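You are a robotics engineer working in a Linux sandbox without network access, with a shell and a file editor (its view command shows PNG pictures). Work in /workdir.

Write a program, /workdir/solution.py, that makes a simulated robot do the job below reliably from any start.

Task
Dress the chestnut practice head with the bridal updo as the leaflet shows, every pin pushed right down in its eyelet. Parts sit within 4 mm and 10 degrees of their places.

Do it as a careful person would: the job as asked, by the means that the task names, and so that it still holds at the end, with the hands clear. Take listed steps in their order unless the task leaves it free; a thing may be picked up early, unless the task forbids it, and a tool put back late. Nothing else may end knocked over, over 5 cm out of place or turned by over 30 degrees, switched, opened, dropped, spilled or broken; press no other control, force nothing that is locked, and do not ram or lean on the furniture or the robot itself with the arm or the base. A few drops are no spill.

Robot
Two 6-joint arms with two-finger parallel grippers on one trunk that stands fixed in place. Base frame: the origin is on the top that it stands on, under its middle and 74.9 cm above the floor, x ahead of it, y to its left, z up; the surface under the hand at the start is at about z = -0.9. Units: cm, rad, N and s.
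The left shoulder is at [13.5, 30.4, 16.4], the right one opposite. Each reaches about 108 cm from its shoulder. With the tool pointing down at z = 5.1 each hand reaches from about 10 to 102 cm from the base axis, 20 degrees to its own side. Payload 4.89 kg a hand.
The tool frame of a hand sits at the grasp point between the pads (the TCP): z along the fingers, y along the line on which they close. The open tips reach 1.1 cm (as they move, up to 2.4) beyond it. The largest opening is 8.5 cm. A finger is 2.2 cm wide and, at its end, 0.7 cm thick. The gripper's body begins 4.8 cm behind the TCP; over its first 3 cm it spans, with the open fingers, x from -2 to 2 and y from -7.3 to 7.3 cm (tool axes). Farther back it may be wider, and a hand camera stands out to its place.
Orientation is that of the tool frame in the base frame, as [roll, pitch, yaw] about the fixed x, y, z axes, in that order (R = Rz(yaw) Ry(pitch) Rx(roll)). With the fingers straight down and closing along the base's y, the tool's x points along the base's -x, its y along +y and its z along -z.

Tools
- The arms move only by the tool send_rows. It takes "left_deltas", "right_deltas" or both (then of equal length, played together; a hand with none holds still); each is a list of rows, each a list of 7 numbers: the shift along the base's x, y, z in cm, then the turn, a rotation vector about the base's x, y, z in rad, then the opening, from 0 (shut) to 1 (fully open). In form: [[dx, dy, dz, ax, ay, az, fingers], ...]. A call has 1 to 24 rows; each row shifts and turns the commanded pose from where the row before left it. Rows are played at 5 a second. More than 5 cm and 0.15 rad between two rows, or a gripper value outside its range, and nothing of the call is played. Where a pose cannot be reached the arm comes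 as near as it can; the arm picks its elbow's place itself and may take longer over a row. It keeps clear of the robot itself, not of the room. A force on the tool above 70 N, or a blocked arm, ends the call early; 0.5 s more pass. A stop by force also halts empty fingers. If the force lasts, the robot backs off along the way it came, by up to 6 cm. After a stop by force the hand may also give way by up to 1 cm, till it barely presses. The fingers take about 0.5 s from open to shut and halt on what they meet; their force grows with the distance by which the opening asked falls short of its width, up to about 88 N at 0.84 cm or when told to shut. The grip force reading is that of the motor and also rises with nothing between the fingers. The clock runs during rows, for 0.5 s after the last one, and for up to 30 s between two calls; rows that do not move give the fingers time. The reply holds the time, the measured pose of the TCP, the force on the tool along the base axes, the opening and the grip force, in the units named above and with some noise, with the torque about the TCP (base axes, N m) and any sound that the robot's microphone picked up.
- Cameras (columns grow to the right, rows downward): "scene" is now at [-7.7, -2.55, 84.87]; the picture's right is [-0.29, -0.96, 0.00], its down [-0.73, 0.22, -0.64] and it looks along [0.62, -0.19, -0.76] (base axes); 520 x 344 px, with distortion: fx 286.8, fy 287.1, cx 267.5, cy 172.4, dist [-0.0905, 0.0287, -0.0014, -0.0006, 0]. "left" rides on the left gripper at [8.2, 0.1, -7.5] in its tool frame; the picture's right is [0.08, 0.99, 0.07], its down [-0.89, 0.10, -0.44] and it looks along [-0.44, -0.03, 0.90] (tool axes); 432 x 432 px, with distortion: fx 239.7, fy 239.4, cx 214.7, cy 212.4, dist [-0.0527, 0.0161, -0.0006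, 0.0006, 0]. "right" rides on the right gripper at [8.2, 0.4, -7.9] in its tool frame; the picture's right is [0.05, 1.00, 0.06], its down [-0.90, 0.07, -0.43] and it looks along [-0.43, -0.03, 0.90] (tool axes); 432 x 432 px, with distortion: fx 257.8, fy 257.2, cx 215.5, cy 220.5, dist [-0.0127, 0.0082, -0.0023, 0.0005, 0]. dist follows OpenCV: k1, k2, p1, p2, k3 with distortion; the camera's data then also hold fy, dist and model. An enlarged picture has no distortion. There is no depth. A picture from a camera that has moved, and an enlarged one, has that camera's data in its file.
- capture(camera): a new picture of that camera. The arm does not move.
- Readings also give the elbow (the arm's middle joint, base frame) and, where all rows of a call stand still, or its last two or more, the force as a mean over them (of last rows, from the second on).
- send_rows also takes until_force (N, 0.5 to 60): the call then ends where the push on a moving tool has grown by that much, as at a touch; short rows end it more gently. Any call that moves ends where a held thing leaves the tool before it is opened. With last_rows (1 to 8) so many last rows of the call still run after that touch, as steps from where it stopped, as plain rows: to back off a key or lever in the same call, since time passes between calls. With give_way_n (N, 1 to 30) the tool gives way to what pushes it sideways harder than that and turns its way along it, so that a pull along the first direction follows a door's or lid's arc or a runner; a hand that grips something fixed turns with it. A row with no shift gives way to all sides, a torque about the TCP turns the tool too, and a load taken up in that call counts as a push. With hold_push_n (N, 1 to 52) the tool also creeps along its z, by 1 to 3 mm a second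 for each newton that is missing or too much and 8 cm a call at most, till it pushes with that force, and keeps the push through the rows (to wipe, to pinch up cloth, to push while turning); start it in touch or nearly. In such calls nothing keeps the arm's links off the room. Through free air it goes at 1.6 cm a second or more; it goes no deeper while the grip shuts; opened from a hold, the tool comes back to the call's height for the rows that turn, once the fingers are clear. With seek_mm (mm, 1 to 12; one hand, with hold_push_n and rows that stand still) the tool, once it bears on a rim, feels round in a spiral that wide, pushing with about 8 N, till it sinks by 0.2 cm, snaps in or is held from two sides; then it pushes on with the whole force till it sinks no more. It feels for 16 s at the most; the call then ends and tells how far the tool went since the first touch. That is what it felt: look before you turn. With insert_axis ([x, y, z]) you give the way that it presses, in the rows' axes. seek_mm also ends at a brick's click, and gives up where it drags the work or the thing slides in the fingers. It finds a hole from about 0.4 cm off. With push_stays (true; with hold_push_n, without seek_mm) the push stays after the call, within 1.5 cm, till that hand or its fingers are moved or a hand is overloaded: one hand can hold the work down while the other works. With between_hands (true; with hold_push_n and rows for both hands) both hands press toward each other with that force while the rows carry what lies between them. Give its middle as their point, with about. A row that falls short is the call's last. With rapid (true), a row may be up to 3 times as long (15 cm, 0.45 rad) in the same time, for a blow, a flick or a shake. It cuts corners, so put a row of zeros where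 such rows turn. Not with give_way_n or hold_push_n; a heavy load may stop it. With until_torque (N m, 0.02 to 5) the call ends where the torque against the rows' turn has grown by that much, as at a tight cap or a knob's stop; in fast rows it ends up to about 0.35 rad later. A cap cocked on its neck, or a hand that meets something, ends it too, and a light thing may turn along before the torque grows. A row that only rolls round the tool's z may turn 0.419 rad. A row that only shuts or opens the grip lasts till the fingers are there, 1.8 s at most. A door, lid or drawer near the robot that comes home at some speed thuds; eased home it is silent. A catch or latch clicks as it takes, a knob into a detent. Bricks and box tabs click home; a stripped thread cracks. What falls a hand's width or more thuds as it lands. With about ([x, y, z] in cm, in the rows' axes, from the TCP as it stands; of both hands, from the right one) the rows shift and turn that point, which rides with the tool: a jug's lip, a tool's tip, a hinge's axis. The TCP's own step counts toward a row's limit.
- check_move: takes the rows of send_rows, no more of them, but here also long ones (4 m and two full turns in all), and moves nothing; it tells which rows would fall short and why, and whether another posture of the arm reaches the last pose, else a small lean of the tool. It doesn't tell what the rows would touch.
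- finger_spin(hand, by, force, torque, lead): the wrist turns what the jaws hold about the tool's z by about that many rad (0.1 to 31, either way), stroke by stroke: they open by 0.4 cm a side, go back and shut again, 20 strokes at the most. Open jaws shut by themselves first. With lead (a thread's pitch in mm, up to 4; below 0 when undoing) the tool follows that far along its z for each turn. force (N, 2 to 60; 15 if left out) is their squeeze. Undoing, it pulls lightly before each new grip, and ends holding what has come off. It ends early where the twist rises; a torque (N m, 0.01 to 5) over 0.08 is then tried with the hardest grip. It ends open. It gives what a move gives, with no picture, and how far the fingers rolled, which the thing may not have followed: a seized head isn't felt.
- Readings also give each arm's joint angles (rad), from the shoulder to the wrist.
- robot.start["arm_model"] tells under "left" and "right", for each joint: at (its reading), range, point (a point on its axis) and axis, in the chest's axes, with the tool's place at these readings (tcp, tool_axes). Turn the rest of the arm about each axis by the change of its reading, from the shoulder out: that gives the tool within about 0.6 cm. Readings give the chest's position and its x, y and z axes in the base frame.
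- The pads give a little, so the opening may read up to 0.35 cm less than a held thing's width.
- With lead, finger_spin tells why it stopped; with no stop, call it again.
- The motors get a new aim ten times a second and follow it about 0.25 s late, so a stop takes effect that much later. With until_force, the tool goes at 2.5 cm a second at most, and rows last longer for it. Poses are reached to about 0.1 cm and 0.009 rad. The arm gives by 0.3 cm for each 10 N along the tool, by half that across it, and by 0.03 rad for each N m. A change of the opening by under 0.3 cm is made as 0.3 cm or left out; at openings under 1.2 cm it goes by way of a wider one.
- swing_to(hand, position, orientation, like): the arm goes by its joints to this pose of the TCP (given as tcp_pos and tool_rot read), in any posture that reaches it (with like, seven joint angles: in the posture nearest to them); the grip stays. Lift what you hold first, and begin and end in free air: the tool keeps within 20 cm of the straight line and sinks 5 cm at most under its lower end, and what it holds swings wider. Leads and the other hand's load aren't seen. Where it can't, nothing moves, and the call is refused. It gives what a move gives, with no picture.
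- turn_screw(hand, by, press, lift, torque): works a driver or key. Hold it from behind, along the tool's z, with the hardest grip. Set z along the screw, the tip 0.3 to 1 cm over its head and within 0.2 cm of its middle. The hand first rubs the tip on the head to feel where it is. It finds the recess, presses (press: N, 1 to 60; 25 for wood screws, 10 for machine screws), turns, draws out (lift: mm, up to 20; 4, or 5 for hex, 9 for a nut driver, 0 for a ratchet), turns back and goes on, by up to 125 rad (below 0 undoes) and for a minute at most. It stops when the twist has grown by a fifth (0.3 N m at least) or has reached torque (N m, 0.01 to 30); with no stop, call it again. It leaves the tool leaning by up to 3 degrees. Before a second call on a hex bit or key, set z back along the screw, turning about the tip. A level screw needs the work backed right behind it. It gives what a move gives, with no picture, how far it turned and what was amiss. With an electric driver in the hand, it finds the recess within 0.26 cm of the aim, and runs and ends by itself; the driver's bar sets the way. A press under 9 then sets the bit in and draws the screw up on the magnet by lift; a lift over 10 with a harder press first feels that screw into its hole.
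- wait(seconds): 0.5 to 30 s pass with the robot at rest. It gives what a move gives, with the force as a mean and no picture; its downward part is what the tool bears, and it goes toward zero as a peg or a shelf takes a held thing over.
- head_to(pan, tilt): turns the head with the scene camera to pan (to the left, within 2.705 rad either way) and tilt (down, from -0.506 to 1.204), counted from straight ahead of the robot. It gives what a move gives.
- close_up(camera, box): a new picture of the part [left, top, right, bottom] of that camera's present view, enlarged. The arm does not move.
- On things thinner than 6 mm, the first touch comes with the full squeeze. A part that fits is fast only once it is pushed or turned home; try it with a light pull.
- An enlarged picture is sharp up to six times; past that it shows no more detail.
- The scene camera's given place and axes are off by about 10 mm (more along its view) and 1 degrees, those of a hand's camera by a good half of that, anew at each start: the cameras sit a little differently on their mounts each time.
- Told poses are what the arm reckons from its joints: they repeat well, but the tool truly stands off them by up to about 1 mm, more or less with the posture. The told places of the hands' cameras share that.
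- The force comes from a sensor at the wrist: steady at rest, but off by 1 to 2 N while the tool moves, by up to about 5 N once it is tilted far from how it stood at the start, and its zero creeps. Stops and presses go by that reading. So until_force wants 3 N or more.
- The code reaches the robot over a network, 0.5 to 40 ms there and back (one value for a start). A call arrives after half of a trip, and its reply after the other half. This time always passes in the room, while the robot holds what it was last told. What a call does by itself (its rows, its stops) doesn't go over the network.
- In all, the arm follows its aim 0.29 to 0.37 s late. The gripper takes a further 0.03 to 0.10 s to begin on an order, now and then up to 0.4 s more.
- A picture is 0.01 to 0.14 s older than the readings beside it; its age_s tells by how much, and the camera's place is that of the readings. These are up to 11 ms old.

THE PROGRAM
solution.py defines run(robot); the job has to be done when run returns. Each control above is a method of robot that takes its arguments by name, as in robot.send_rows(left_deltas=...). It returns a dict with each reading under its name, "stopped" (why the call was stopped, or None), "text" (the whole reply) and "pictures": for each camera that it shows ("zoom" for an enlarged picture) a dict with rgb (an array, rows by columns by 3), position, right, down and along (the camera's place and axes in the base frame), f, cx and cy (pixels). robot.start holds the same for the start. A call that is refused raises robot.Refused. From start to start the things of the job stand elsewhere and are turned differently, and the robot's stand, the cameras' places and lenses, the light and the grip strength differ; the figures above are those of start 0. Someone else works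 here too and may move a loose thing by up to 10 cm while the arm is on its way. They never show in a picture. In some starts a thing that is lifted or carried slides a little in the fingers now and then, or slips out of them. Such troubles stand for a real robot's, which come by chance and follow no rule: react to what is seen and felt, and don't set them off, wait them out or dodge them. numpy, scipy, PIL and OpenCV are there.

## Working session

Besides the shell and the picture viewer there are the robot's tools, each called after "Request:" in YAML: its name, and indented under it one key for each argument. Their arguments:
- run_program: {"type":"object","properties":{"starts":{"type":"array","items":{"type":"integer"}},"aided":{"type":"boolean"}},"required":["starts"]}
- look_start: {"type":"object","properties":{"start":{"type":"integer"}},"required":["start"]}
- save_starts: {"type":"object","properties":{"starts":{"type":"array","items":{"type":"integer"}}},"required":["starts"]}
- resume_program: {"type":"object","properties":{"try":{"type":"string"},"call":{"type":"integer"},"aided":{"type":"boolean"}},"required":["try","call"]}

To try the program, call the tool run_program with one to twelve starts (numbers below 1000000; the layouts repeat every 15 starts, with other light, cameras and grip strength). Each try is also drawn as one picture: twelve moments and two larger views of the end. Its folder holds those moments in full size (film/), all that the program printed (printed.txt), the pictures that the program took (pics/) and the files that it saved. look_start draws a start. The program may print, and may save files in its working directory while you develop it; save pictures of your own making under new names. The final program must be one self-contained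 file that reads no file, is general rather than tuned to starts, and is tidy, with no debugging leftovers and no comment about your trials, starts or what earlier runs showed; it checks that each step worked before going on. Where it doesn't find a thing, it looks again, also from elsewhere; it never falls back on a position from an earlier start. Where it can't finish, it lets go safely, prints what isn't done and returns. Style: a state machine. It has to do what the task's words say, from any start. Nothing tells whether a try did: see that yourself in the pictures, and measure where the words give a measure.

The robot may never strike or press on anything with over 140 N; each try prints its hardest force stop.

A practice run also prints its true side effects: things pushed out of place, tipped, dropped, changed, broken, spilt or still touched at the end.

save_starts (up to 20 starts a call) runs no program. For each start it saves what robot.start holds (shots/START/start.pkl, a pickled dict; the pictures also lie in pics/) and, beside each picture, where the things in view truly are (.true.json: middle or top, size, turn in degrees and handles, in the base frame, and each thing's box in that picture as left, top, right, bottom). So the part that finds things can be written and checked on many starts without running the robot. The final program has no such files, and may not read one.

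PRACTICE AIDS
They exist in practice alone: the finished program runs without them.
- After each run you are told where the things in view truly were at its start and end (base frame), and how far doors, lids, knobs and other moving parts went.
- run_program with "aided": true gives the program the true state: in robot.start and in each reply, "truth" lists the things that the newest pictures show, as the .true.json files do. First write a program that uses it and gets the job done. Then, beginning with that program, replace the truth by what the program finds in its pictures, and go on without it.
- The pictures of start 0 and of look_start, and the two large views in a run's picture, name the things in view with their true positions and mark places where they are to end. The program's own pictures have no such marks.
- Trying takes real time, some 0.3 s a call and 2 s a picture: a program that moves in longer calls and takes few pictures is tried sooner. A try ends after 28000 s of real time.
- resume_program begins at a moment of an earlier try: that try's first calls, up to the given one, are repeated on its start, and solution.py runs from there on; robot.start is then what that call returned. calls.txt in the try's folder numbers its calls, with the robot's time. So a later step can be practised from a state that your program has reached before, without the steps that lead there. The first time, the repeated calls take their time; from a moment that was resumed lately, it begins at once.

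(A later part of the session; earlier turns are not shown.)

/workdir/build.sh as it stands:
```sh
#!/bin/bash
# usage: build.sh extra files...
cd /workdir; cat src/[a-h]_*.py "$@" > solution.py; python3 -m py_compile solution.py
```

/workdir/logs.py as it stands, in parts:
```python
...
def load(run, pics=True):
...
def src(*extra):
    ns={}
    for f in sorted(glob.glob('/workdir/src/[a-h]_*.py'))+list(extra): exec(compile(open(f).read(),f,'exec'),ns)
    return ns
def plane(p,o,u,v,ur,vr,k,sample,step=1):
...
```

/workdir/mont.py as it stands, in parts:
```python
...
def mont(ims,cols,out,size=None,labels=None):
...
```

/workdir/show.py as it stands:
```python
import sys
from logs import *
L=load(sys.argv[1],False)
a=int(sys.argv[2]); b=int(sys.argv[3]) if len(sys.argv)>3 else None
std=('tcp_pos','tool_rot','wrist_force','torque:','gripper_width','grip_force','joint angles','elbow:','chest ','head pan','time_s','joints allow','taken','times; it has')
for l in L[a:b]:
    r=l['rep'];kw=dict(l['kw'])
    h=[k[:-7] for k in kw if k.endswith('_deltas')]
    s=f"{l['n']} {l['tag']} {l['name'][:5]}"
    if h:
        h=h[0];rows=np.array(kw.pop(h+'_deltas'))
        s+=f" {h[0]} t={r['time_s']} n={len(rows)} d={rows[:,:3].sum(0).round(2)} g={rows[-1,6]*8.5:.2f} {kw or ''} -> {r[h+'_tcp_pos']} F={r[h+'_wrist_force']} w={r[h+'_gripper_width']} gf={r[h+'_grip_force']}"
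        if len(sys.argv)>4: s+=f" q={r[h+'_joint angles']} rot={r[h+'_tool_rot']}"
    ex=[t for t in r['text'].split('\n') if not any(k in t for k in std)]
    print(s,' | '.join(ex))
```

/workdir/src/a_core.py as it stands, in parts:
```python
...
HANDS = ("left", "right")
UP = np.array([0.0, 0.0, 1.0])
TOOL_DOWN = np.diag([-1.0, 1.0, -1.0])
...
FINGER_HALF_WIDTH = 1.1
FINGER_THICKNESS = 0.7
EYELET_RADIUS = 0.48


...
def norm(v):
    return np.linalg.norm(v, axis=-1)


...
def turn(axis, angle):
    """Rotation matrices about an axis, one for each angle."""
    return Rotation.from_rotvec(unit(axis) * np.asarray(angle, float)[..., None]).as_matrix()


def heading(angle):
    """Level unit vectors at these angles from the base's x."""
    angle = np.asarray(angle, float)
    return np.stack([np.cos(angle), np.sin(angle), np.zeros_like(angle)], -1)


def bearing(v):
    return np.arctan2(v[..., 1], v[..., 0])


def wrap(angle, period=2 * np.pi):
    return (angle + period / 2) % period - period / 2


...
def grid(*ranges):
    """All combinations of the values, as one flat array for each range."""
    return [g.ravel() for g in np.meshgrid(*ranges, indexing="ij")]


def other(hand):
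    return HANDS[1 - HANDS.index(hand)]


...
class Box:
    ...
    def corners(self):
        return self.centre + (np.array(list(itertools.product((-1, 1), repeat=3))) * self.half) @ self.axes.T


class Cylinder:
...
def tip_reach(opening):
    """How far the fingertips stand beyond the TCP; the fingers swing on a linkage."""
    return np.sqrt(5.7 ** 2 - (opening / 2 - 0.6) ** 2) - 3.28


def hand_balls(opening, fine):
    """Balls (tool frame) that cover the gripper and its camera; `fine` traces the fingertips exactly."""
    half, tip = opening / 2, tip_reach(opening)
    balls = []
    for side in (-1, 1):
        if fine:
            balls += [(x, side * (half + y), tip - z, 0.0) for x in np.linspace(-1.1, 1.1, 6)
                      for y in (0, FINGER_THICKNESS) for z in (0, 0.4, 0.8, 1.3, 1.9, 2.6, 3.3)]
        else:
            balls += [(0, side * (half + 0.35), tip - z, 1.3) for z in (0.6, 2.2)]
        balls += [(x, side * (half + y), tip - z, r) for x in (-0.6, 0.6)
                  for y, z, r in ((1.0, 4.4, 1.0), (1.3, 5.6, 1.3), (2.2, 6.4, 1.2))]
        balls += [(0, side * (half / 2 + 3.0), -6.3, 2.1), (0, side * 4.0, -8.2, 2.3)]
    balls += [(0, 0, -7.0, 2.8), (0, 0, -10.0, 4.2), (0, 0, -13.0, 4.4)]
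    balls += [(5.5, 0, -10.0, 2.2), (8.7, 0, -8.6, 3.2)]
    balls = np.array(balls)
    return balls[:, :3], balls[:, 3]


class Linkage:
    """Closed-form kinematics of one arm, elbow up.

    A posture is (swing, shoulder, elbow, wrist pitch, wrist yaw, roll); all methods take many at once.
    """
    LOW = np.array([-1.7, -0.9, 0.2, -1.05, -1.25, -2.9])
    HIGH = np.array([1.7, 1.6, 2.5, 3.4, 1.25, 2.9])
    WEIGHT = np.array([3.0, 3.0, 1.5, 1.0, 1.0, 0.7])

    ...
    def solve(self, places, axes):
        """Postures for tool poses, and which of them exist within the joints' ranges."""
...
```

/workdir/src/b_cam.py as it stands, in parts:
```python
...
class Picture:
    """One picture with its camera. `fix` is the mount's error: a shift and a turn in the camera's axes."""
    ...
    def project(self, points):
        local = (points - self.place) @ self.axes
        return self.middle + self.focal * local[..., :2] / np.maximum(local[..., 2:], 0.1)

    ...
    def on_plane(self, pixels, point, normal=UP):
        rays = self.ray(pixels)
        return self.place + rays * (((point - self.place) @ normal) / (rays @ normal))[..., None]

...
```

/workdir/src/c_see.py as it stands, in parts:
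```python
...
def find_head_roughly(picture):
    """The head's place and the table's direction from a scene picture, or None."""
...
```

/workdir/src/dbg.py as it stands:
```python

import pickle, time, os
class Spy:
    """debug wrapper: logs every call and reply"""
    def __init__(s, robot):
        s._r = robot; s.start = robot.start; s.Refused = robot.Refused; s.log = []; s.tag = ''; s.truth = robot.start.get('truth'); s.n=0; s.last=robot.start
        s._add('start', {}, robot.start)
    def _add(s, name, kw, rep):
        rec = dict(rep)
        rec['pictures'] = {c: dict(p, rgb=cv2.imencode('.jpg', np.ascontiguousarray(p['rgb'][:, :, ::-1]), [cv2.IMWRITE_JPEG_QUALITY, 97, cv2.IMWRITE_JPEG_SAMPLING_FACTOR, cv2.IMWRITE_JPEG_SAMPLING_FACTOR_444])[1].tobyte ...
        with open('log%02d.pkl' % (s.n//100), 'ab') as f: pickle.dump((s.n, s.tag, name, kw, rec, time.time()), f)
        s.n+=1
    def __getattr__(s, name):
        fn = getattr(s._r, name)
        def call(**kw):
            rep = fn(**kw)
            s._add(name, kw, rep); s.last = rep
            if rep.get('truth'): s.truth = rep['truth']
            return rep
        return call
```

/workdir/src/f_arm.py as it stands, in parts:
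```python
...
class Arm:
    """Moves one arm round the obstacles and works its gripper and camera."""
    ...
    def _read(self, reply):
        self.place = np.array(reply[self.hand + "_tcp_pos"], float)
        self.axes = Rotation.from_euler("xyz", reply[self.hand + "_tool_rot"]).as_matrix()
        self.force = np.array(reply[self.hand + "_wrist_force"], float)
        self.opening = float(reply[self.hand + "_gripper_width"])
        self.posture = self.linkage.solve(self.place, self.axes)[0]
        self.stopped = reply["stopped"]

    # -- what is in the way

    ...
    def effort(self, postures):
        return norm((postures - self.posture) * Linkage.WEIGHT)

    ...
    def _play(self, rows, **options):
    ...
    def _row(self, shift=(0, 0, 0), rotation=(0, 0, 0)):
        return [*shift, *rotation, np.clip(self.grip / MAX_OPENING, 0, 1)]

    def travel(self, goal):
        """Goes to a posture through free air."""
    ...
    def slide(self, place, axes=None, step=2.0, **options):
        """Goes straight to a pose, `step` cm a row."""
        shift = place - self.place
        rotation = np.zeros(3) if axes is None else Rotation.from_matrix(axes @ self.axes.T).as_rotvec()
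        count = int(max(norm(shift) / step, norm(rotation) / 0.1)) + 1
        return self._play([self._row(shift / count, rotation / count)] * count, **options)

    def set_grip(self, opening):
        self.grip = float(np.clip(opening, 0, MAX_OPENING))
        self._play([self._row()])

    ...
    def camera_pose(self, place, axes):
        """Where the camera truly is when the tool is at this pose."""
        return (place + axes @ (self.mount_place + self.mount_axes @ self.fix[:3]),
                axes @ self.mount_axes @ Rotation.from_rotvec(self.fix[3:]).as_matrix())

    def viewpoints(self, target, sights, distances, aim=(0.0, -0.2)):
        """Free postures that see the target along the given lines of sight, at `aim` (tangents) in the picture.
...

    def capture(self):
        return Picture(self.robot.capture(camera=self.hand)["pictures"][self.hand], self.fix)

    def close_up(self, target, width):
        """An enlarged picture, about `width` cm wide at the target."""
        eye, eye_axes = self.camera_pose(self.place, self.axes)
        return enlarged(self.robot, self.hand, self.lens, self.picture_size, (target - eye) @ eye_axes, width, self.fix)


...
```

View /workdir/tmp/a.png

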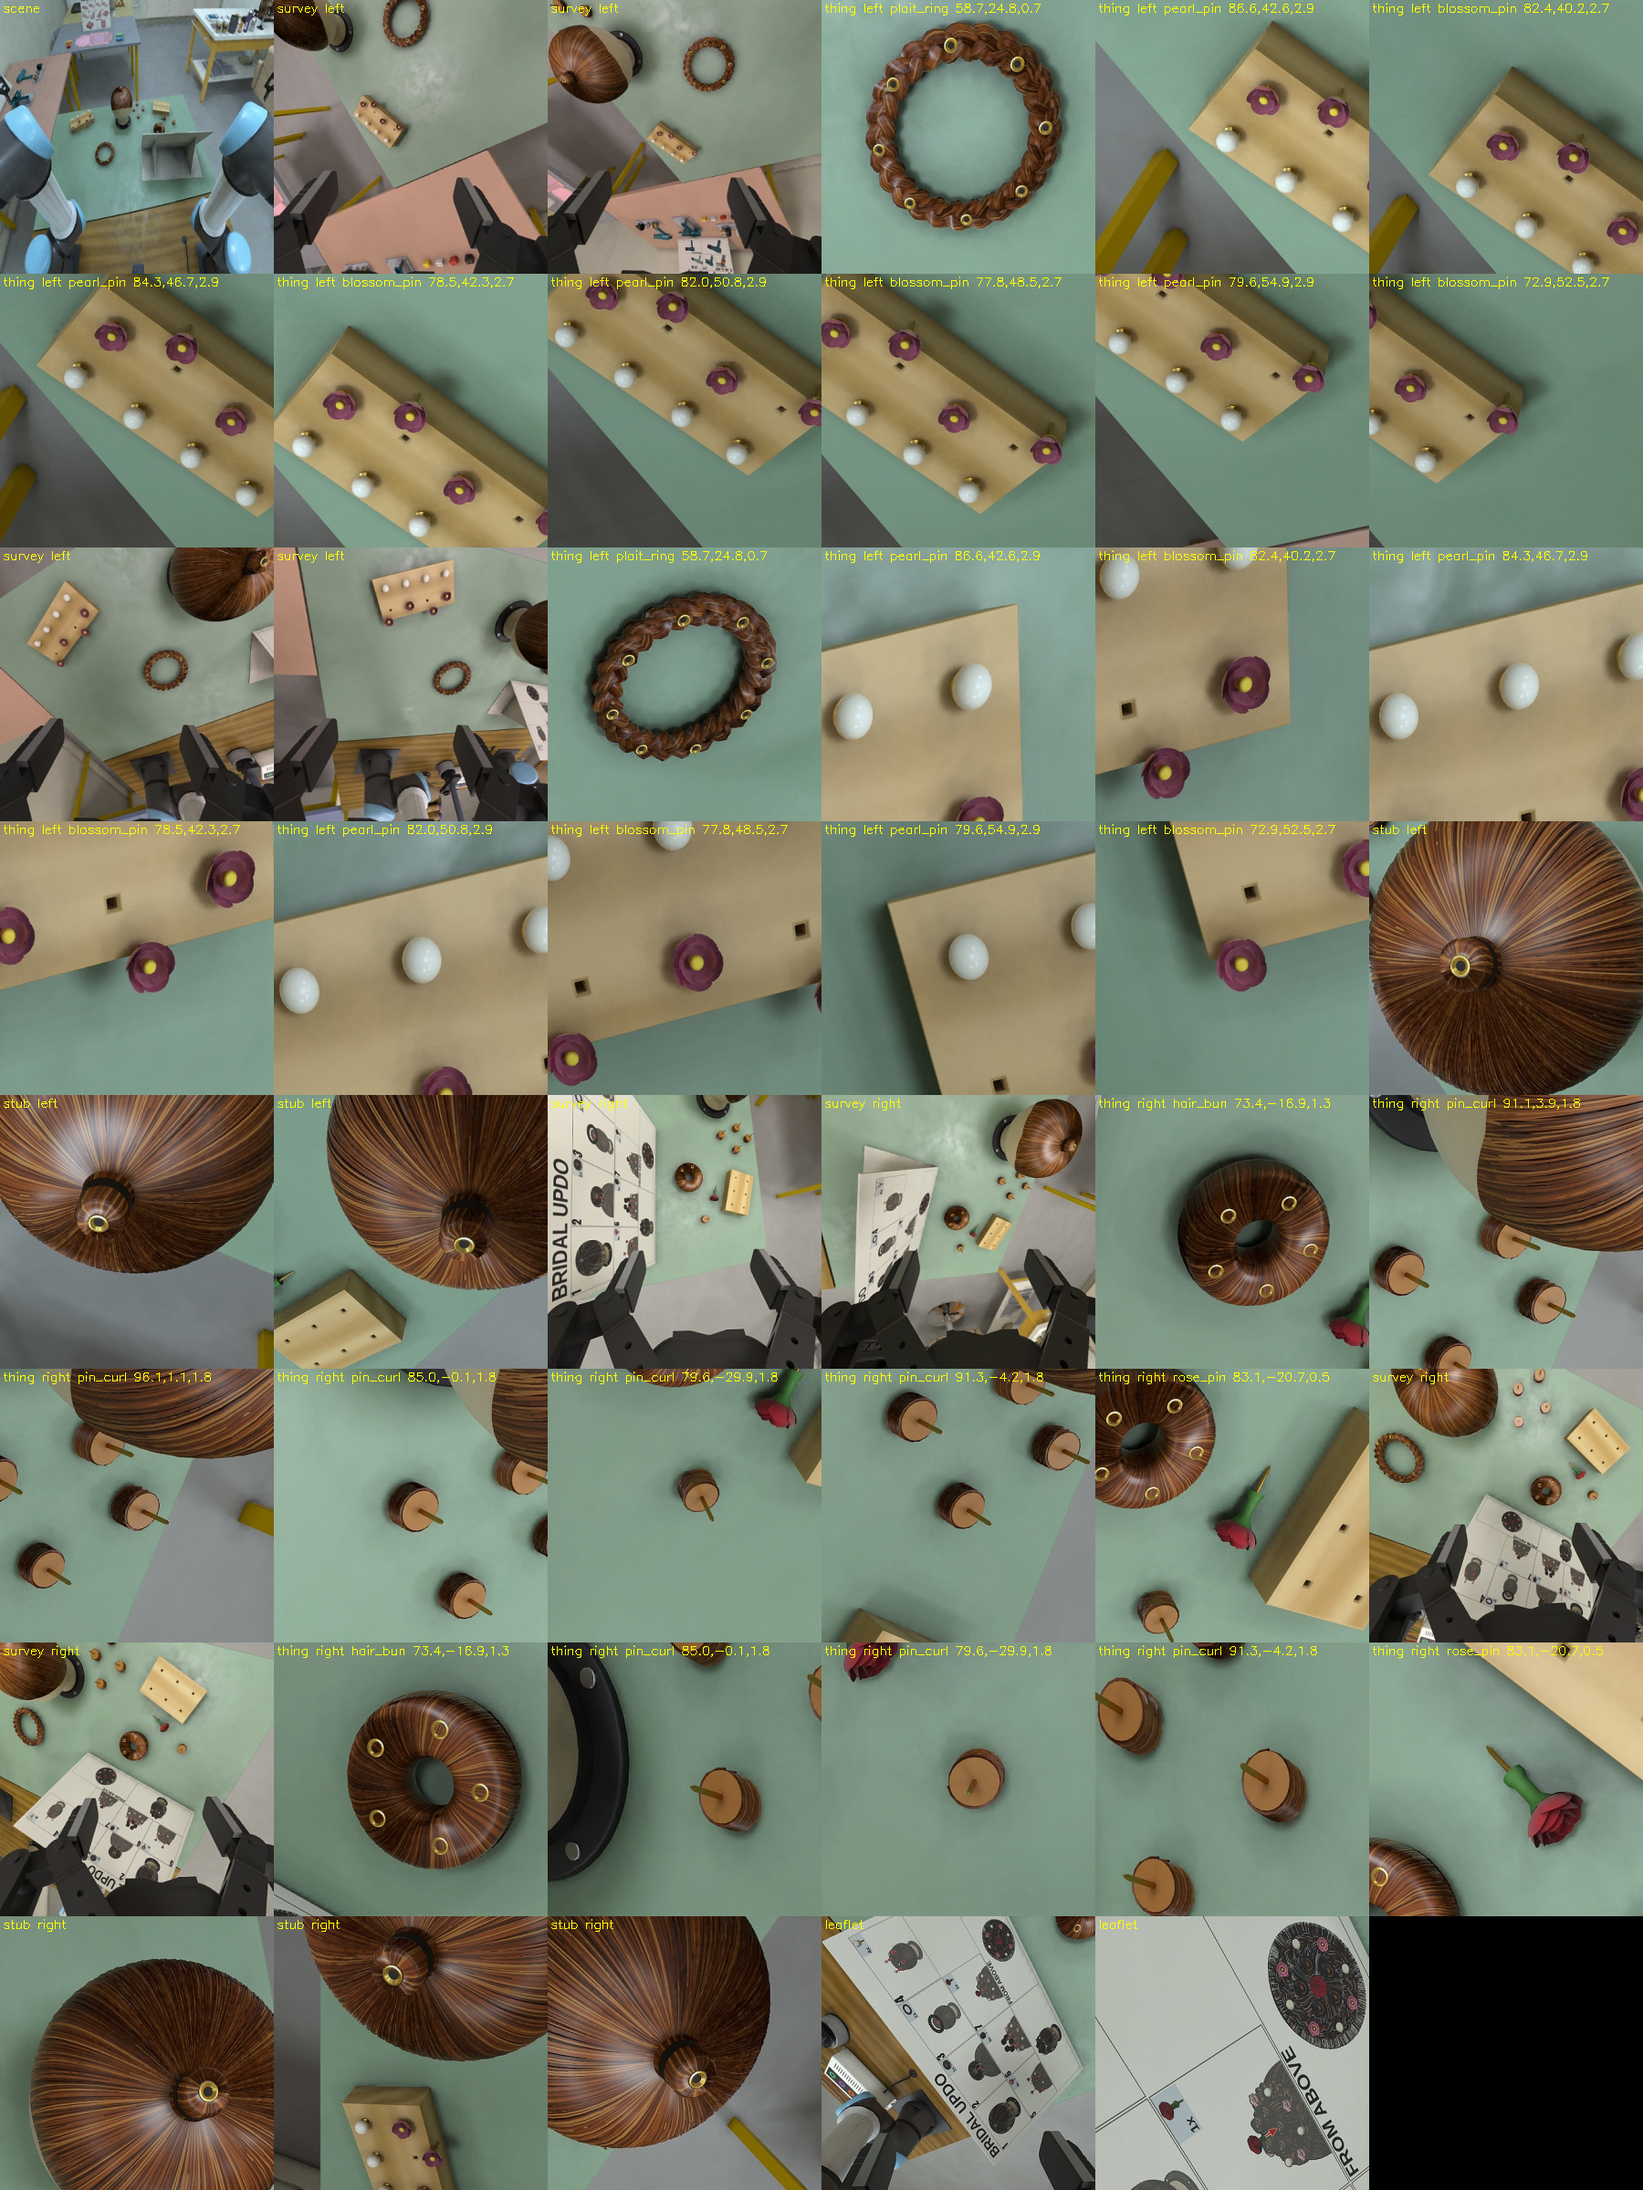

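```bash
cd /workdir && python3 - <<'E'
import re
s=open('src/a_core.py').read()
a=s.index('def hand_balls'); b=s.index('class Linkage')
new='''def hand_balls(opening, fine):
    """Balls (tool frame) that cover the gripper and its camera; `fine` traces the fingertips exactly."""
    half, tip = opening / 2, tip_reach(opening)
    balls = []
    for side in (-1, 1):
        if fine:
            balls += [(x, side * (half + y), tip - z, 0.0) for x in np.linspace(-1.1, 1.1, 5)
                      for z, thick in FINGER_PROFILE for y in (0, thick)]
        else:
            balls += [(0, side * (half + y), tip - z, r) for y, z, r in ((0.4, 0.6, 1.35), (0.7, 2.4, 1.5))]
        knuckle, elbow = np.array([half + 2.4, tip - 5.1]), np.array([5.4 + 0.2 * half, -7.0 - 0.3 * half])
        joints = [(half + 0.8, tip - 4.4), (half + 0.8, tip - 5.8), *np.linspace(knuckle, elbow, 4)]
        balls += [(x, side * y, z, 1.05) for x in (-0.9, 0.9) for y, z in joints]
        balls += [(0, side * 3.2, -7.8, 2.6)]
    balls += [(0, 0, -7.4, 2.8), (0, 0, -10.4, 4.3), (0, 0, -13.0, 4.4)]
    balls += [(5.5, 0, -10.4, 2.2), (8.4, 0, -9.4, 3.0), (-4.2, 0, -10.2, 2.7)]
    balls = np.array(balls)
    return balls[:, :3], balls[:, 3]


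'''
s=s[:a]+new+s[b:]
s=s.replace("FINGER_THICKNESS = 0.7\n","FINGER_THICKNESS = 0.7\nFINGER_PROFILE = ((0, 0.7), (0.5, 0.7), (0.9, 1.1), (1.4, 1.35), (2.0, 1.35), (2.7, 1.35), (3.4, 1.35))\n")
open('src/a_core.py','w').write(s)
E
cat > /tmp/v.py <<'E'
import sys; sys.path.insert(0,'/workdir')
from logs import *; from mont import mont
globals().update(src())
L=load('/workdir/runs/011_start4')
top,fix=pickle.load(open('/workdir/runs/011_start4/right.pkl','rb'))
ims=[]
last=None
for l in L:
    if 'left_tcp_pos' in l['rep']: last=l['rep']
    if l['tag']=='gripper' and l['name']=='close_up':
        p=Picture(l['pic'],fix)
        P=np.array(last['left_tcp_pos']);A=Rotation.from_euler('xyz',last['left_tool_rot']).as_matrix()
        u=A[:,0] if abs(A[0,0])>0.5 else A[:,1]
        k=40
        im=plane(p,P,u,-A[:,2],(-11,12),(-4,16),k,sample)
        c,r=hand_balls(last['left_gripper_width'],True)
        W=P+c@A.T
        n=np.cross(u,A[:,2])
        Q=p.on_plane(p.project(W),P,n)
        for q,rr in zip(Q,r):
            cv2.circle(im,(int(((q-P)@u+11)*k),int((16+(q-P)@A[:,2])*k)),max(1,int(rr*k)),(0,255,0),1)
        ims.append(im)
mont(ims,2,'/workdir/tmp/a.png')
E
python3 /tmp/v.py
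```

```text
(no output)
```

View /workdir/tmp/a.png

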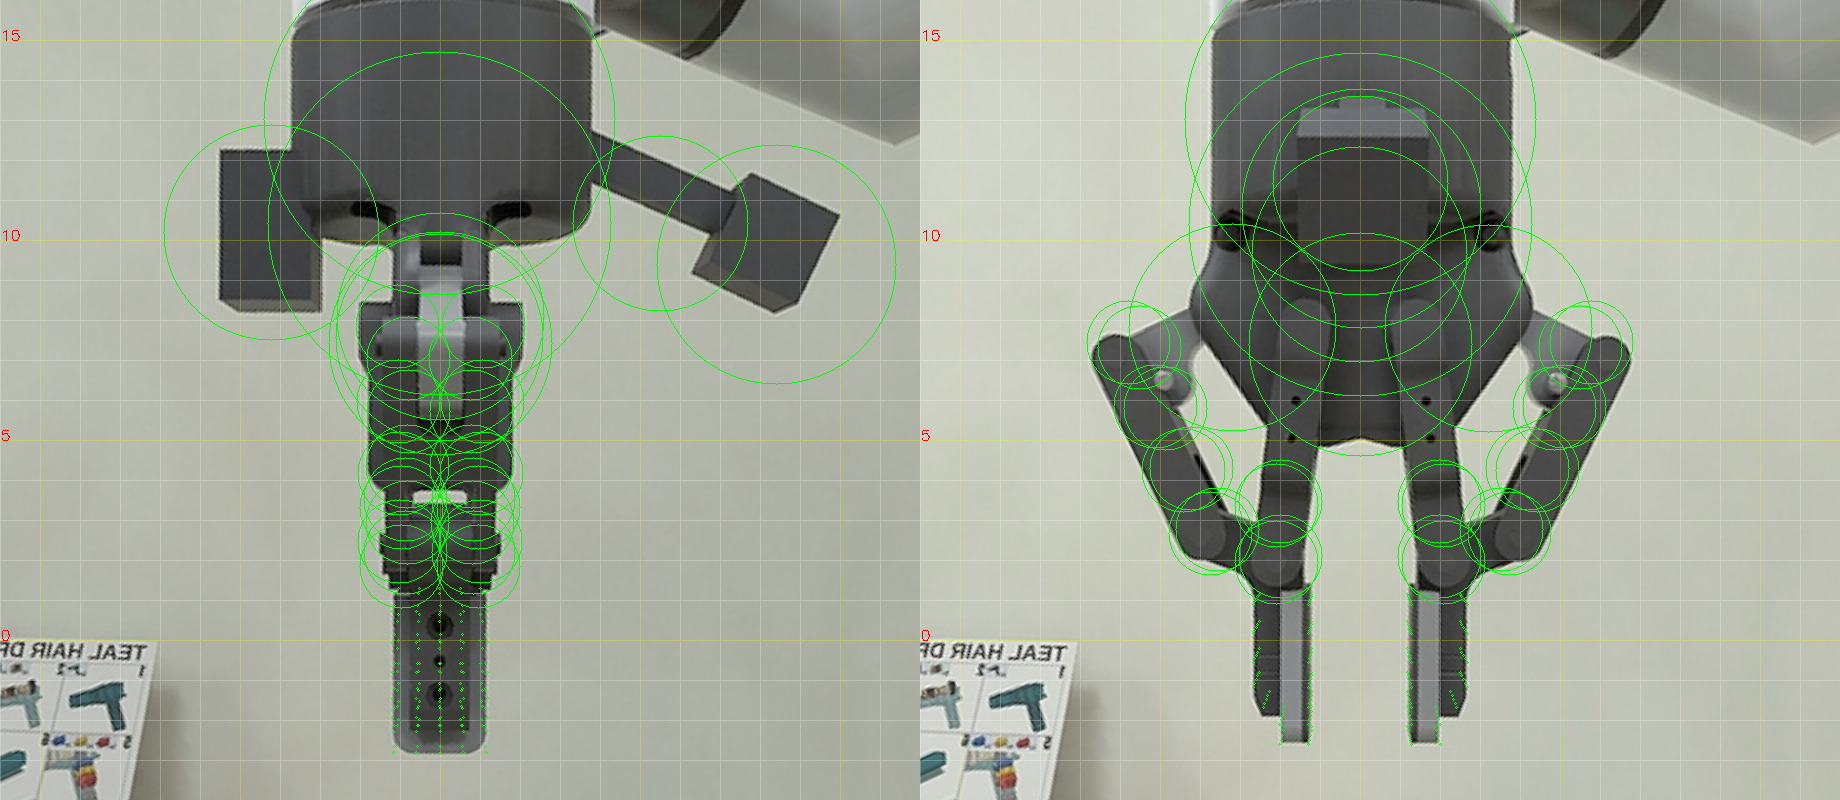

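```bash
cd /workdir && sed -i 's/^FINGER_PROFILE = .*/FINGER_PROFILE = ((0, 0.7), (0.6, 1.1), (1.1, 1.35), (1.8, 1.35), (2.6, 1.35), (3.4, 1.35))/' src/a_core.py && cat > /tmp/v.py <<'E'
import sys; sys.path.insert(0,'/workdir')
from logs import *; from mont import mont
globals().update(src())
ims=[];D={}
col={'pin curl':(0,100,200),'pearl pin':(255,255,255),'blossom pin':(200,0,200),'rose pin':(0,0,255),'hair bun':(0,60,140),'plait ring':(0,60,140)}
for n in (0,2,3,4,6,7,8,9,10,11,12,13):
    L=load(f'/workdir/runs/007_start{n}')
    T={}
    for l in L:
        for t in l['rep'].get('truth') or []: T[(t['name'],)+tuple(np.round(t['centre']))]=t
    sc=[l for l in L if l['tag']=='scene' and l['pic'] is not None][0]
    head,yaw=find_head_roughly(Picture(sc['pic'],np.zeros(6)))
    D[n]=dict(things=list(T.values()),head=head,yaw=yaw)
    k=3.6
    im=np.full((int(90*k),int(160*k),3),60,np.uint8)
    px=lambda p:(int((80-p[1])*k),int((112-p[0])*k))
    cv2.circle(im,px(head),int(8.3*k),(80,120,180),2)
    for sy in (30.4,-30.4):
        for r in (83,90): cv2.circle(im,px((13.5,sy)),int(r*k),(0,110,0),1)
    for t in T.values():
        c=np.array(t['centre'])
        if t['name']=='leaflet':
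            B=Box(c,turn(UP,np.radians(t['yaw'])),t['size']).corners()[[0,2,6,4]]
            cv2.polylines(im,[np.array([px(b) for b in B])],True,(200,200,200),1)
        elif t['name'] in col:
            cv2.circle(im,px(c),int(t['size'][0]/2*k),col[t['name']],-1 if 'pin' in t['name'] else 2)
            if 'pin' in t['name'] and t['tilt']>3: cv2.putText(im,str(t['tilt']),px(c-[0,1.5,0]),0,.33,(0,255,255),1)
        else: print(t)
    print(n,head.round(1),len(T),[round(norm(head[:2]-[13.5,s]),1) for s in (30.4,-30.4)],[(t['name'],t['tilt'],[round(norm(np.array(t['centre'][:2])-[13.5,s])) for s in (30.4,-30.4)],t['size'][0]) for t in T.values() if 'pin' not in t['name'] and t['name']!='leaflet'])
    ims.append(im)
pickle.dump(D,open('/workdir/layouts.pkl','wb'))
mont(ims,3,'/workdir/tmp/a.png',labels=list(D))
E
python3 /tmp/v.py
```

```text
0 [ 78.3 -18.8   0. ] 17 [np.float64(81.4), np.float64(65.8)] [('hair bun', 0, [75, 50], 8.4), ('plait ring', 0, [58, 64], 13.6)]
{'name': 'pin holder', 'centre': [80.1, 26.7, 0.9], 'size': [20.3, 9.7, 3.6], 'yaw': 94.0, 'tilt': 0, 'foot_top_z': [-0.9, 2.7]}
2 [73.9  1.8  0. ] 18 [np.float64(66.8), np.float64(68.4)] [('hair bun', 0, [81, 72], 9.6), ('plait ring', 0, [47, 63], 15.5)]
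3 [78.2 -6.2  0. ] 16 [np.float64(74.4), np.float64(69.1)] [('hair bun', 0, [74, 49], 8.4), ('plait ring', 0, [57, 67], 13.7)]
4 [80.5 13.6  0. ] 17 [np.float64(69.1), np.float64(80.2)] [('hair bun', 0, [76, 61], 9.0), ('plait ring', 0, [46, 71], 14.5)]
6 [79.3 10.8  0. ] 17 [np.float64(68.7), np.float64(77.6)] [('hair bun', 0, [49, 67], 9.7), ('plait ring', 0, [47, 78], 15.6)]
7 [75.1 14.3  0. ] 16 [np.float64(63.7), np.float64(76.1)] [('hair bun', 0, [69, 55], 8.4), ('plait ring', 0, [49, 78], 13.6)]
8 [77.7 16.2  0. ] 16 [np.float64(65.7), np.float64(79.3)] [('hair bun', 0, [70, 68], 9.5), ('plait ring', 0, [40, 76], 15.3)]
9 [75.4 19.7  0. ] 16 [np.float64(62.8), np.float64(79.6)] [('hair bun', 0, [49, 65], 9.4), ('plait ring', 0, [40, 78], 15.1)]
{'name': 'pin holder', 'centre': [72.9, 53.8, 1.2], 'size': [18.2, 8.7, 3.2], 'yaw': 119.0, 'tilt': 0, 'foot_top_z': [-0.4, 2.8]}
10 [74.  17.1  0. ] 18 [np.float64(62.0), np.float64(76.9)] [('hair bun', 0, [43, 57], 8.6), ('plait ring', 0, [50, 78], 13.9)]
11 [80.9  6.5  0. ] 16 [np.float64(71.5), np.float64(76.8)] [('hair bun', 0, [74, 57], 9.7), ('plait ring', 0, [51, 70], 15.7)]
12 [77.8 -8.8  0. ] 16 [np.float64(75.2), np.float64(67.8)] [('hair bun', 0, [72, 56], 9.3), ('plait ring', 0, [51, 63], 15.0)]
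{'name': 'pin holder', 'centre': [79.7, 36.6, 1.1], 'size': [17.8, 8.5, 3.2], 'yaw': 85.0, 'tilt': 0, 'foot_top_z': [-0.5, 2.7]}
13 [77.2  3.2  0. ] 18 [np.float64(69.3), np.float64(72.0)] [('hair bun', 0, [75, 64], 8.4), ('plait ring', 0, [41, 63], 13.6)]
```

View /workdir/tmp/a.png

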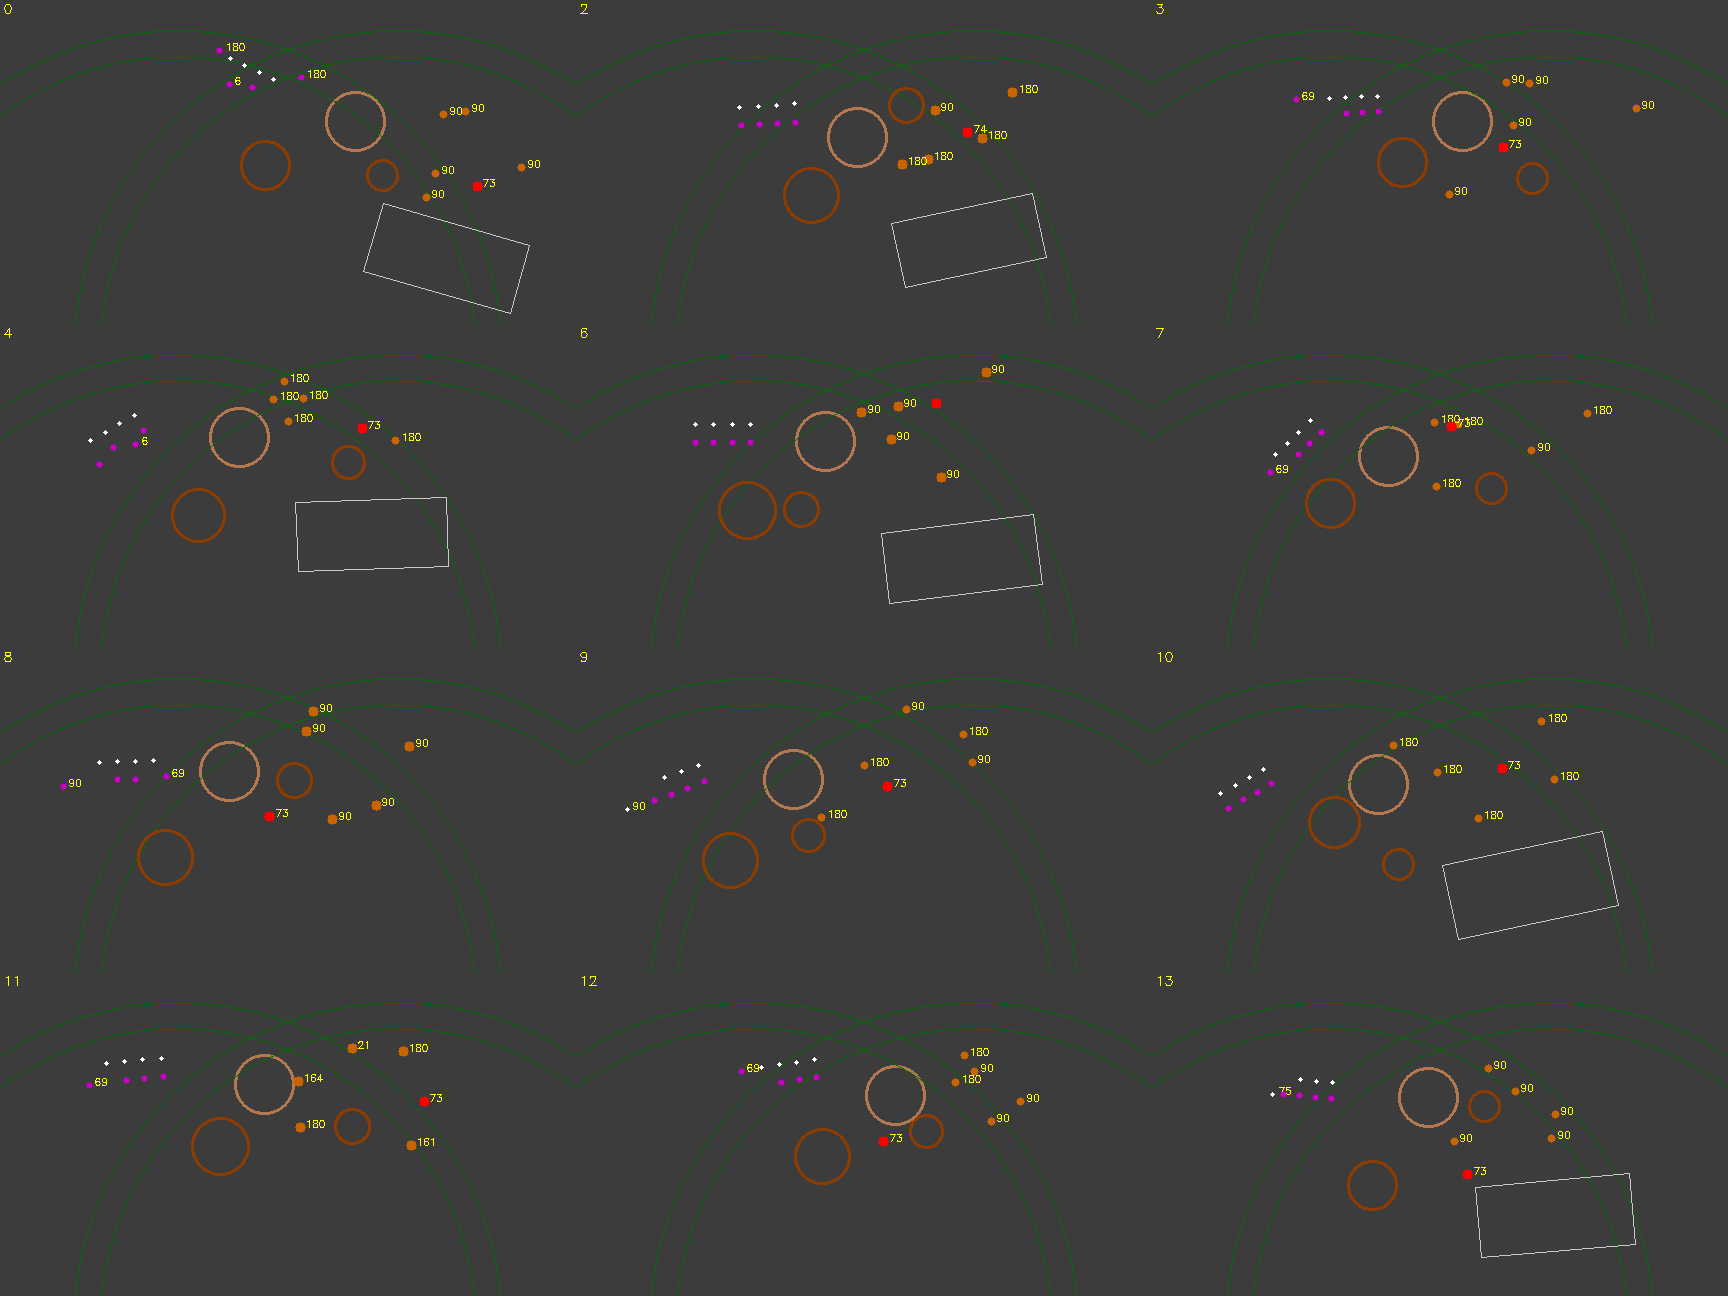

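```bash
cd /workdir && python3 - <<'E'
s=open('src/f_arm.py').read()
s=s.replace('''        self.stopped = reply["stopped"]
''','''        self.stopped = reply["stopped"]
        self.settled = False
''')
s=s.replace('''    def capture(self):
''','''    def settle(self):
        """Lets the arm come fully to rest."""
        if not self.settled:
            self._play([self._row()] * 2)
            self.settled = True

    def capture(self):
        self.settle()
''')
s=s.replace('''        eye, eye_axes = self.camera_pose(self.place, self.axes)
        return enlarged''','''        self.settle()
        eye, eye_axes = self.camera_pose(self.place, self.axes)
        return enlarged''')
open('src/f_arm.py','w').write(s)
E
cat > src/x0.py <<'E'

def sights_round(elevations, count=12):
    az, el = grid(np.arange(count) * 2 * np.pi / count, elevations)
    return heading(az) * np.cos(el)[:, None] - UP * np.sin(el)[:, None]

class X:
    def __init__(s, robot):
        s.r = robot = Spy(robot)
        first = pickle.load(open('/workdir/shots/4/start.pkl','rb'))
        now = robot.start
        robot.start = first
        s.top=np.array([82.32,12.72,22.68]); s.table=-0.39
        s.obst=[Box([60,0,-10.39],np.eye(3),[300,300,20]), Box([53.6,-23.4,12.8],turn(UP,np.radians(92)),[41.8,19.2,26.4]), Cylinder(s.top*[1,1,0],s.top-2.3*UP,8.4,4),
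                Cylinder(s.top-3*UP,s.top+1*UP,4.5)]
        s.arms={h: Arm(robot,h,lambda: list(s.obst)) for h in HANDS}
        rep=robot.wait(seconds=0.5)
        for h in HANDS:
            a=s.arms[h]; a.partner=s.arms[other(h)]; a.fix=pickle.load(open('/workdir/runs/011_start4/'+h+'.pkl','rb'))[1]; a._read(rep); a.grip=min(a.opening,8.5)
        s.L,s.R=s.arms['left'],s.arms['right']
    def park(s,a): a.travel(np.array([(1 if a.hand=='left' else -1)*0.6,-0.1,1.45,1.35,0,0]))
    def goto(s,a,place,axes):
        q,ok=a.linkage.solve(np.array(place,float),axes); assert ok,q
        a.travel(q); a.slide(np.array(place,float),axes)
    def look(s,a,target,els=(0.2,0.35),d=22,w=14,az=None):
        sights=sights_round(els,24)
        q,i=a.viewpoints(target,sights,[d]*len(sights),(0,-0.25))
        cost=a.effort(q)
        if az is not None: cost=cost*0.2+np.abs(wrap(bearing(sights[i])-az))*3
        a.travel(q[np.argmin(cost)])
        return a.close_up(target,w)
    def truth(s,*names):
        for t in s.r.truth:
            if any(n in t['name'] for n in names) and t['centre'][2]>6: print('   TRUE',t['name'],t['centre'],t['yaw'],t['tilt'])
    def say(s,a,what):
        std=('tcp_pos','tool_rot','wrist_force','torque:','gripper_width','grip_force','joint angles','elbow:','chest ','head pan','time_s','joints allow','taken','times; it has')
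        print(s.r.n-1,what,a.place.round(2),a.force,a.opening,' | '.join(t for t in s.r.last['text'].split('\n') if not any(k in t for k in std)))
E
cat > src/x3.py <<'E'

def run(robot):
    x=X(robot); a=x.R; b=x.L
    bun=np.array([73.4,-16.9,1.3])
    d=heading(-np.pi/2+0.3)
    axes=turn(UP,0.3)@TOOL_DOWN
    w=5.4
    a.set_grip(w)
    P=bun+d*(0.43+w/2); P[2]=1.3-0.6+tip_reach(3.2)
    x.goto(a,P+5*UP,axes); a.close_up(bun,14)
    x.look(b,bun,(0.7,),30,16)
    a.slide(P,step=0.4,until_force=5); x.say(a,'down'); b.close_up(bun,16)
    w2=3.7; a.grip=w2
    a.slide(P-d*(w-w2)/2+d*0.4); x.say(a,'narrow')
    a.set_grip(2.8); x.say(a,'grip'); print(x.r.last['text']); b.close_up(bun,16)
    a.slide(a.place+8*UP); x.say(a,'lift'); b.close_up(bun+8*UP,16); x.truth('bun'); a.capture()
E
./build.sh src/dbg.py src/x0.py src/x3.py
```

```text
(no output)
```

Request:
run_program:
  starts: [4]
  aided: true

```text
start 4: the program ran to its end; ended at 21 s after 18 calls; force stops 0; side effects: updo bun is still touched; picture: runs/012_start4/film.png
truly, at the start (base frame, cm): hair bun middle [73.4, -16.9, 1.3], turned 151.0 degrees; plait ring middle [58.7, 24.8, 0.7], turned 122.0 degrees; pin curl middle [91.1, 3.9, 1.8], turned 125.0 degrees; pin curl middle [96.1, 1.1, 1.8], turned -73.0 degrees; pin curl middle [85.0, -0.1, 1.8], turned -163.0 degrees; pin curl middle [79.6, -29.9, 1.8], turned -45.0 degrees; pin curl middle [91.3, -4.2, 1.8], turned -155.0 degrees; pearl pin middle [86.6, 42.6, 2.9], turned 119.0 degrees; blossom pin middle [82.4, 40.2, 2.7], turned 64.0 degrees; rose pin middle [83.1, -20.7, 0.5], turned -177.0 degrees; leaflet middle [53.6, -23.4, 12.8], turned 92.0 degrees
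truly, at the end (base frame, cm): hair bun middle [73.3, -16.9, 9.2], turned 151.0 degrees; plait ring middle [58.7, 24.8, 0.7], turned 122.0 degrees; pin curl middle [96.1, 1.1, 1.8], turned -73.0 degrees; pin curl middle [85.0, -0.1, 1.8], turned -163.0 degrees; pin curl middle [79.6, -29.9, 1.8], turned -45.0 degrees; pin curl middle [91.3, -4.2, 1.8], turned -155.0 degrees; pearl pin middle [86.6, 42.6, 2.9], turned 119.0 degrees; blossom pin middle [82.4, 40.2, 2.7], turned 64.0 degrees; rose pin middle [83.1, -20.7, 0.5], turned -177.0 degrees; pin holder middle [91.4, -20.4, 1.3], turned 81.0 degrees; leaflet middle [53.6, -23.4, 12.8], turned 92.0 degrees
10 down [ 74.3  -19.9    3.05] [-0.3 -0.3  0.2] 5.4 
12 narrow [ 74.21 -19.47   3.06] [ 0.2 -0.6  0.1] 3.72 
13 grip [ 74.2  -19.47   3.07] [-0.4 -0.2  0.7] 3.72 left_mean force: [-0.46, 2.31, -1.49] | right_mean force: [-0.09, -0.5, 0.43]
time_s: 17.6
left_tcp_pos: [70.61, -3.96, 18.3]
left_tool_rot: [-2.473, 0.483, 2.952]
left_wrist_force: [-0.6, 2.4, -1.5]
left_mean force: [-0.46, 2.31, -1.49]
left_torque: [-0.38, -0.1, -0.03]
left_gripper_width: 8.52
left_grip_force: 0.1
left_joint angles: [0.26, 0.579, 0.0, 1.585, 2.695, 0.937, 0.077]
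left_elbow: [28.3, 35.31, 52.01]
right_tcp_pos: [74.2, -19.47, 3.07]
right_tool_rot: [-3.14, -0.002, -2.84]
right_wrist_force: [-0.4, -0.2, 0.7]
right_mean force: [-0.09, -0.5, 0.43]
right_torque: [0.01, 0.01, 0.0]
right_gripper_width: 3.72
right_grip_force: 20.3
right_joint angles: [0.133, 0.71, 0.0, 1.436, 2.145, 1.573, -0.169]
right_elbow: [33.39, -37.7, 48.6]
right joints allow a turn about the tool's z of: [3.142, -2.793]
chest position: [-0.01, -0.01, 16.42]
chest axes: [[1.0, 0.0, 0.0], [0.0, 1.0, 0.0], [0.0, 0.0, 1.0]]
head pan, tilt: [0.045, 0.806]
15 lift [ 74.17 -19.47  11.04] [-0.3 -0.2 -1.3] 3.72 
   TRUE hair bun [73.3, -16.9, 9.3] 151.0 0
```

```bash
cd /workdir && python3 show.py runs/012_start4 9 20; cat > pv.py <<'E'
import sys
from logs import *; from mont import mont
L=load(sys.argv[1]); a=int(sys.argv[2]); b=int(sys.argv[3]); cols=int(sys.argv[4]) if len(sys.argv)>4 else 4; sz=int(sys.argv[5]) if len(sys.argv)>5 else 432
P=[l for l in L if l['pic'] is not None and a<=l['n']<b and l['n']>0 and (len(sys.argv)<7 or sys.argv[6] in l['tag'])]
mont([(255*(l['pic']['rgb'][:,:,::-1]/255)**0.8).astype(np.uint8) for l in P],cols,'/workdir/tmp/a.png',(sz,sz),[f"{l['n']} {l['tag']}" for l in P])
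E
python3 pv.py runs/012_start4 1 100 3
```

```text
9  close 
10  send_ r t=15.5 n=13 d=[ 0.02  0.05 -5.  ] g=5.40 {'until_force': 5} -> [74.3, -19.9, 3.05] F=[-0.3, -0.3, 0.2] w=5.4 gf=0.0 
11  close 
12  send_ r t=16.5 n=1 d=[-0.11  0.44 -0.02] g=3.70  -> [74.21, -19.47, 3.06] F=[0.2, -0.6, 0.1] w=3.72 gf=0.6 
13  send_ r t=17.6 n=1 d=[0. 0. 0.] g=2.80  -> [74.2, -19.47, 3.07] F=[-0.4, -0.2, 0.7] w=3.72 gf=20.3 left_mean force: [-0.46, 2.31, -1.49] | right_mean force: [-0.09, -0.5, 0.43]
14  close 
15  send_ r t=19.4 n=5 d=[0. 0. 8.] g=2.80  -> [74.17, -19.47, 11.04] F=[-0.3, -0.2, -1.3] w=3.72 gf=20.1 
16  close 
17  send_ r t=20.6 n=2 d=[0. 0. 0.] g=2.80  -> [74.17, -19.47, 11.04] F=[-0.3, 0.1, -1.2] w=3.72 gf=20.4 left_mean force: [-0.5, 2.32, -1.45] | right_mean force: [-0.27, -0.05, -1.26]
18  captu 
```

View /workdir/tmp/a.png

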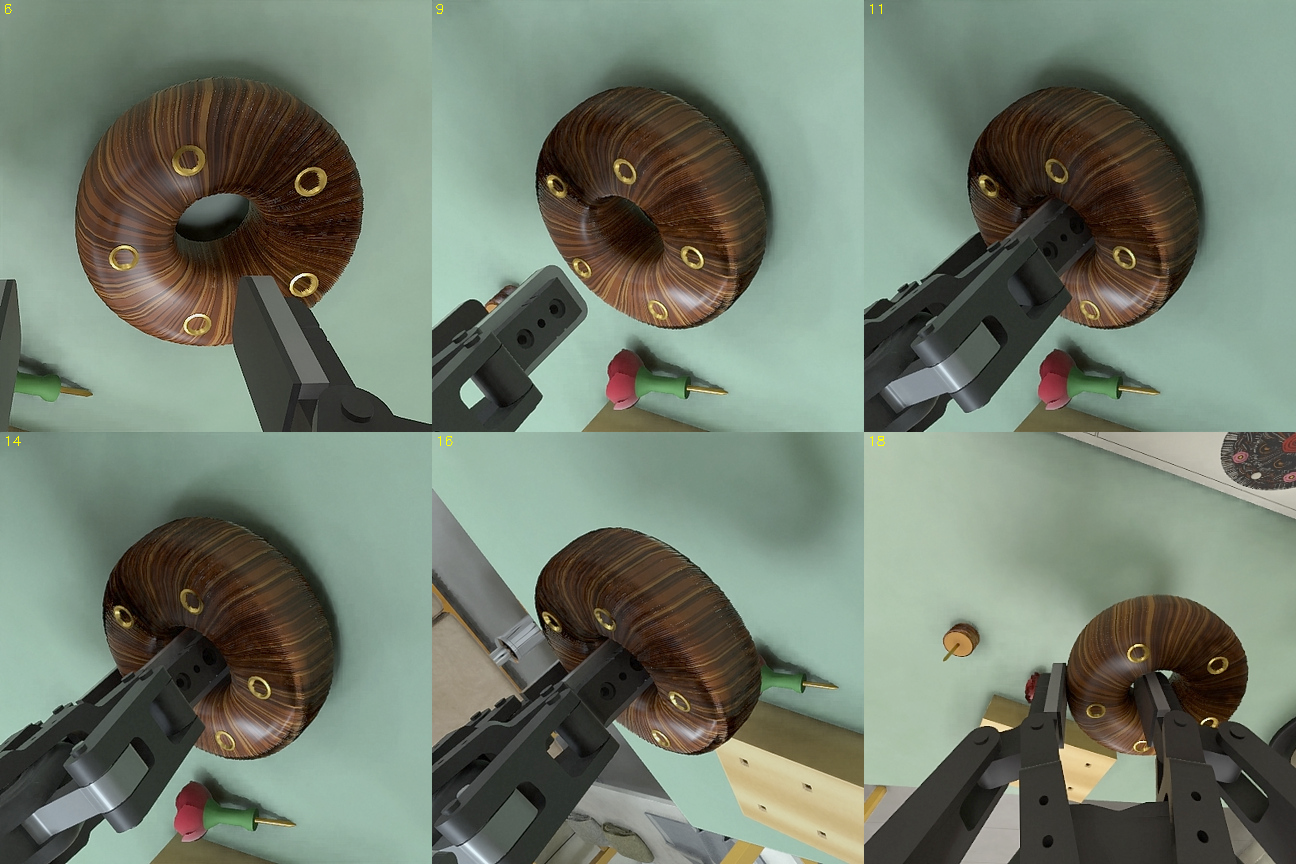

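```bash
cd /workdir && tail -3 runs/012_start4/calls.txt; cat > src/x3.py <<'E'

def run(robot):
    x=X(robot); a=x.R; b=x.L
    a.grip=2.8
    off=np.array([73.3,-16.9,9.3])-a.place
    a.load=np.array([[*(off@a.axes),4.7]])
    x.park(b)
    P=x.top+(1.65+1.0)*UP-off
    x.goto(a,P+5*UP,a.axes)
    x.look(b,x.top,(0.2,0.35),24,16)
    a.slide(P); b.close_up(x.top,16); x.truth('bun')
    a.slide(P-3*UP,step=0.15,until_force=4); x.say(a,'down'); b.close_up(x.top,16); x.truth('bun')
    a.slide(a.place+0.2*UP)
    a.set_grip(4.3); x.say(a,'open'); b.close_up(x.top,16); x.truth('bun')
    a.slide(a.place+5*UP,step=0.7); x.say(a,'up'); b.close_up(x.top,16); x.truth('bun')
    a.set_grip(5.2)
    a.slide(x.top+5*UP)
    a.slide(x.top+1*UP,step=0.15,until_force=4); x.say(a,'touch'); b.close_up(x.top,16); x.truth('bun')
    for k in range(6):
        a._play([a._row((0,0,-0.2))]); x.say(a,'press')
    b.close_up(x.top,16); x.truth('bun')
    a.slide(x.top+8*UP); b.close_up(x.top,16); x.truth('bun'); a.close_up(x.top,14)
E
./build.sh src/dbg.py src/x0.py src/x3.py
```

```text
16 19.5 s close_up
17 20.6 s send_rows
18 20.6 s capture
```

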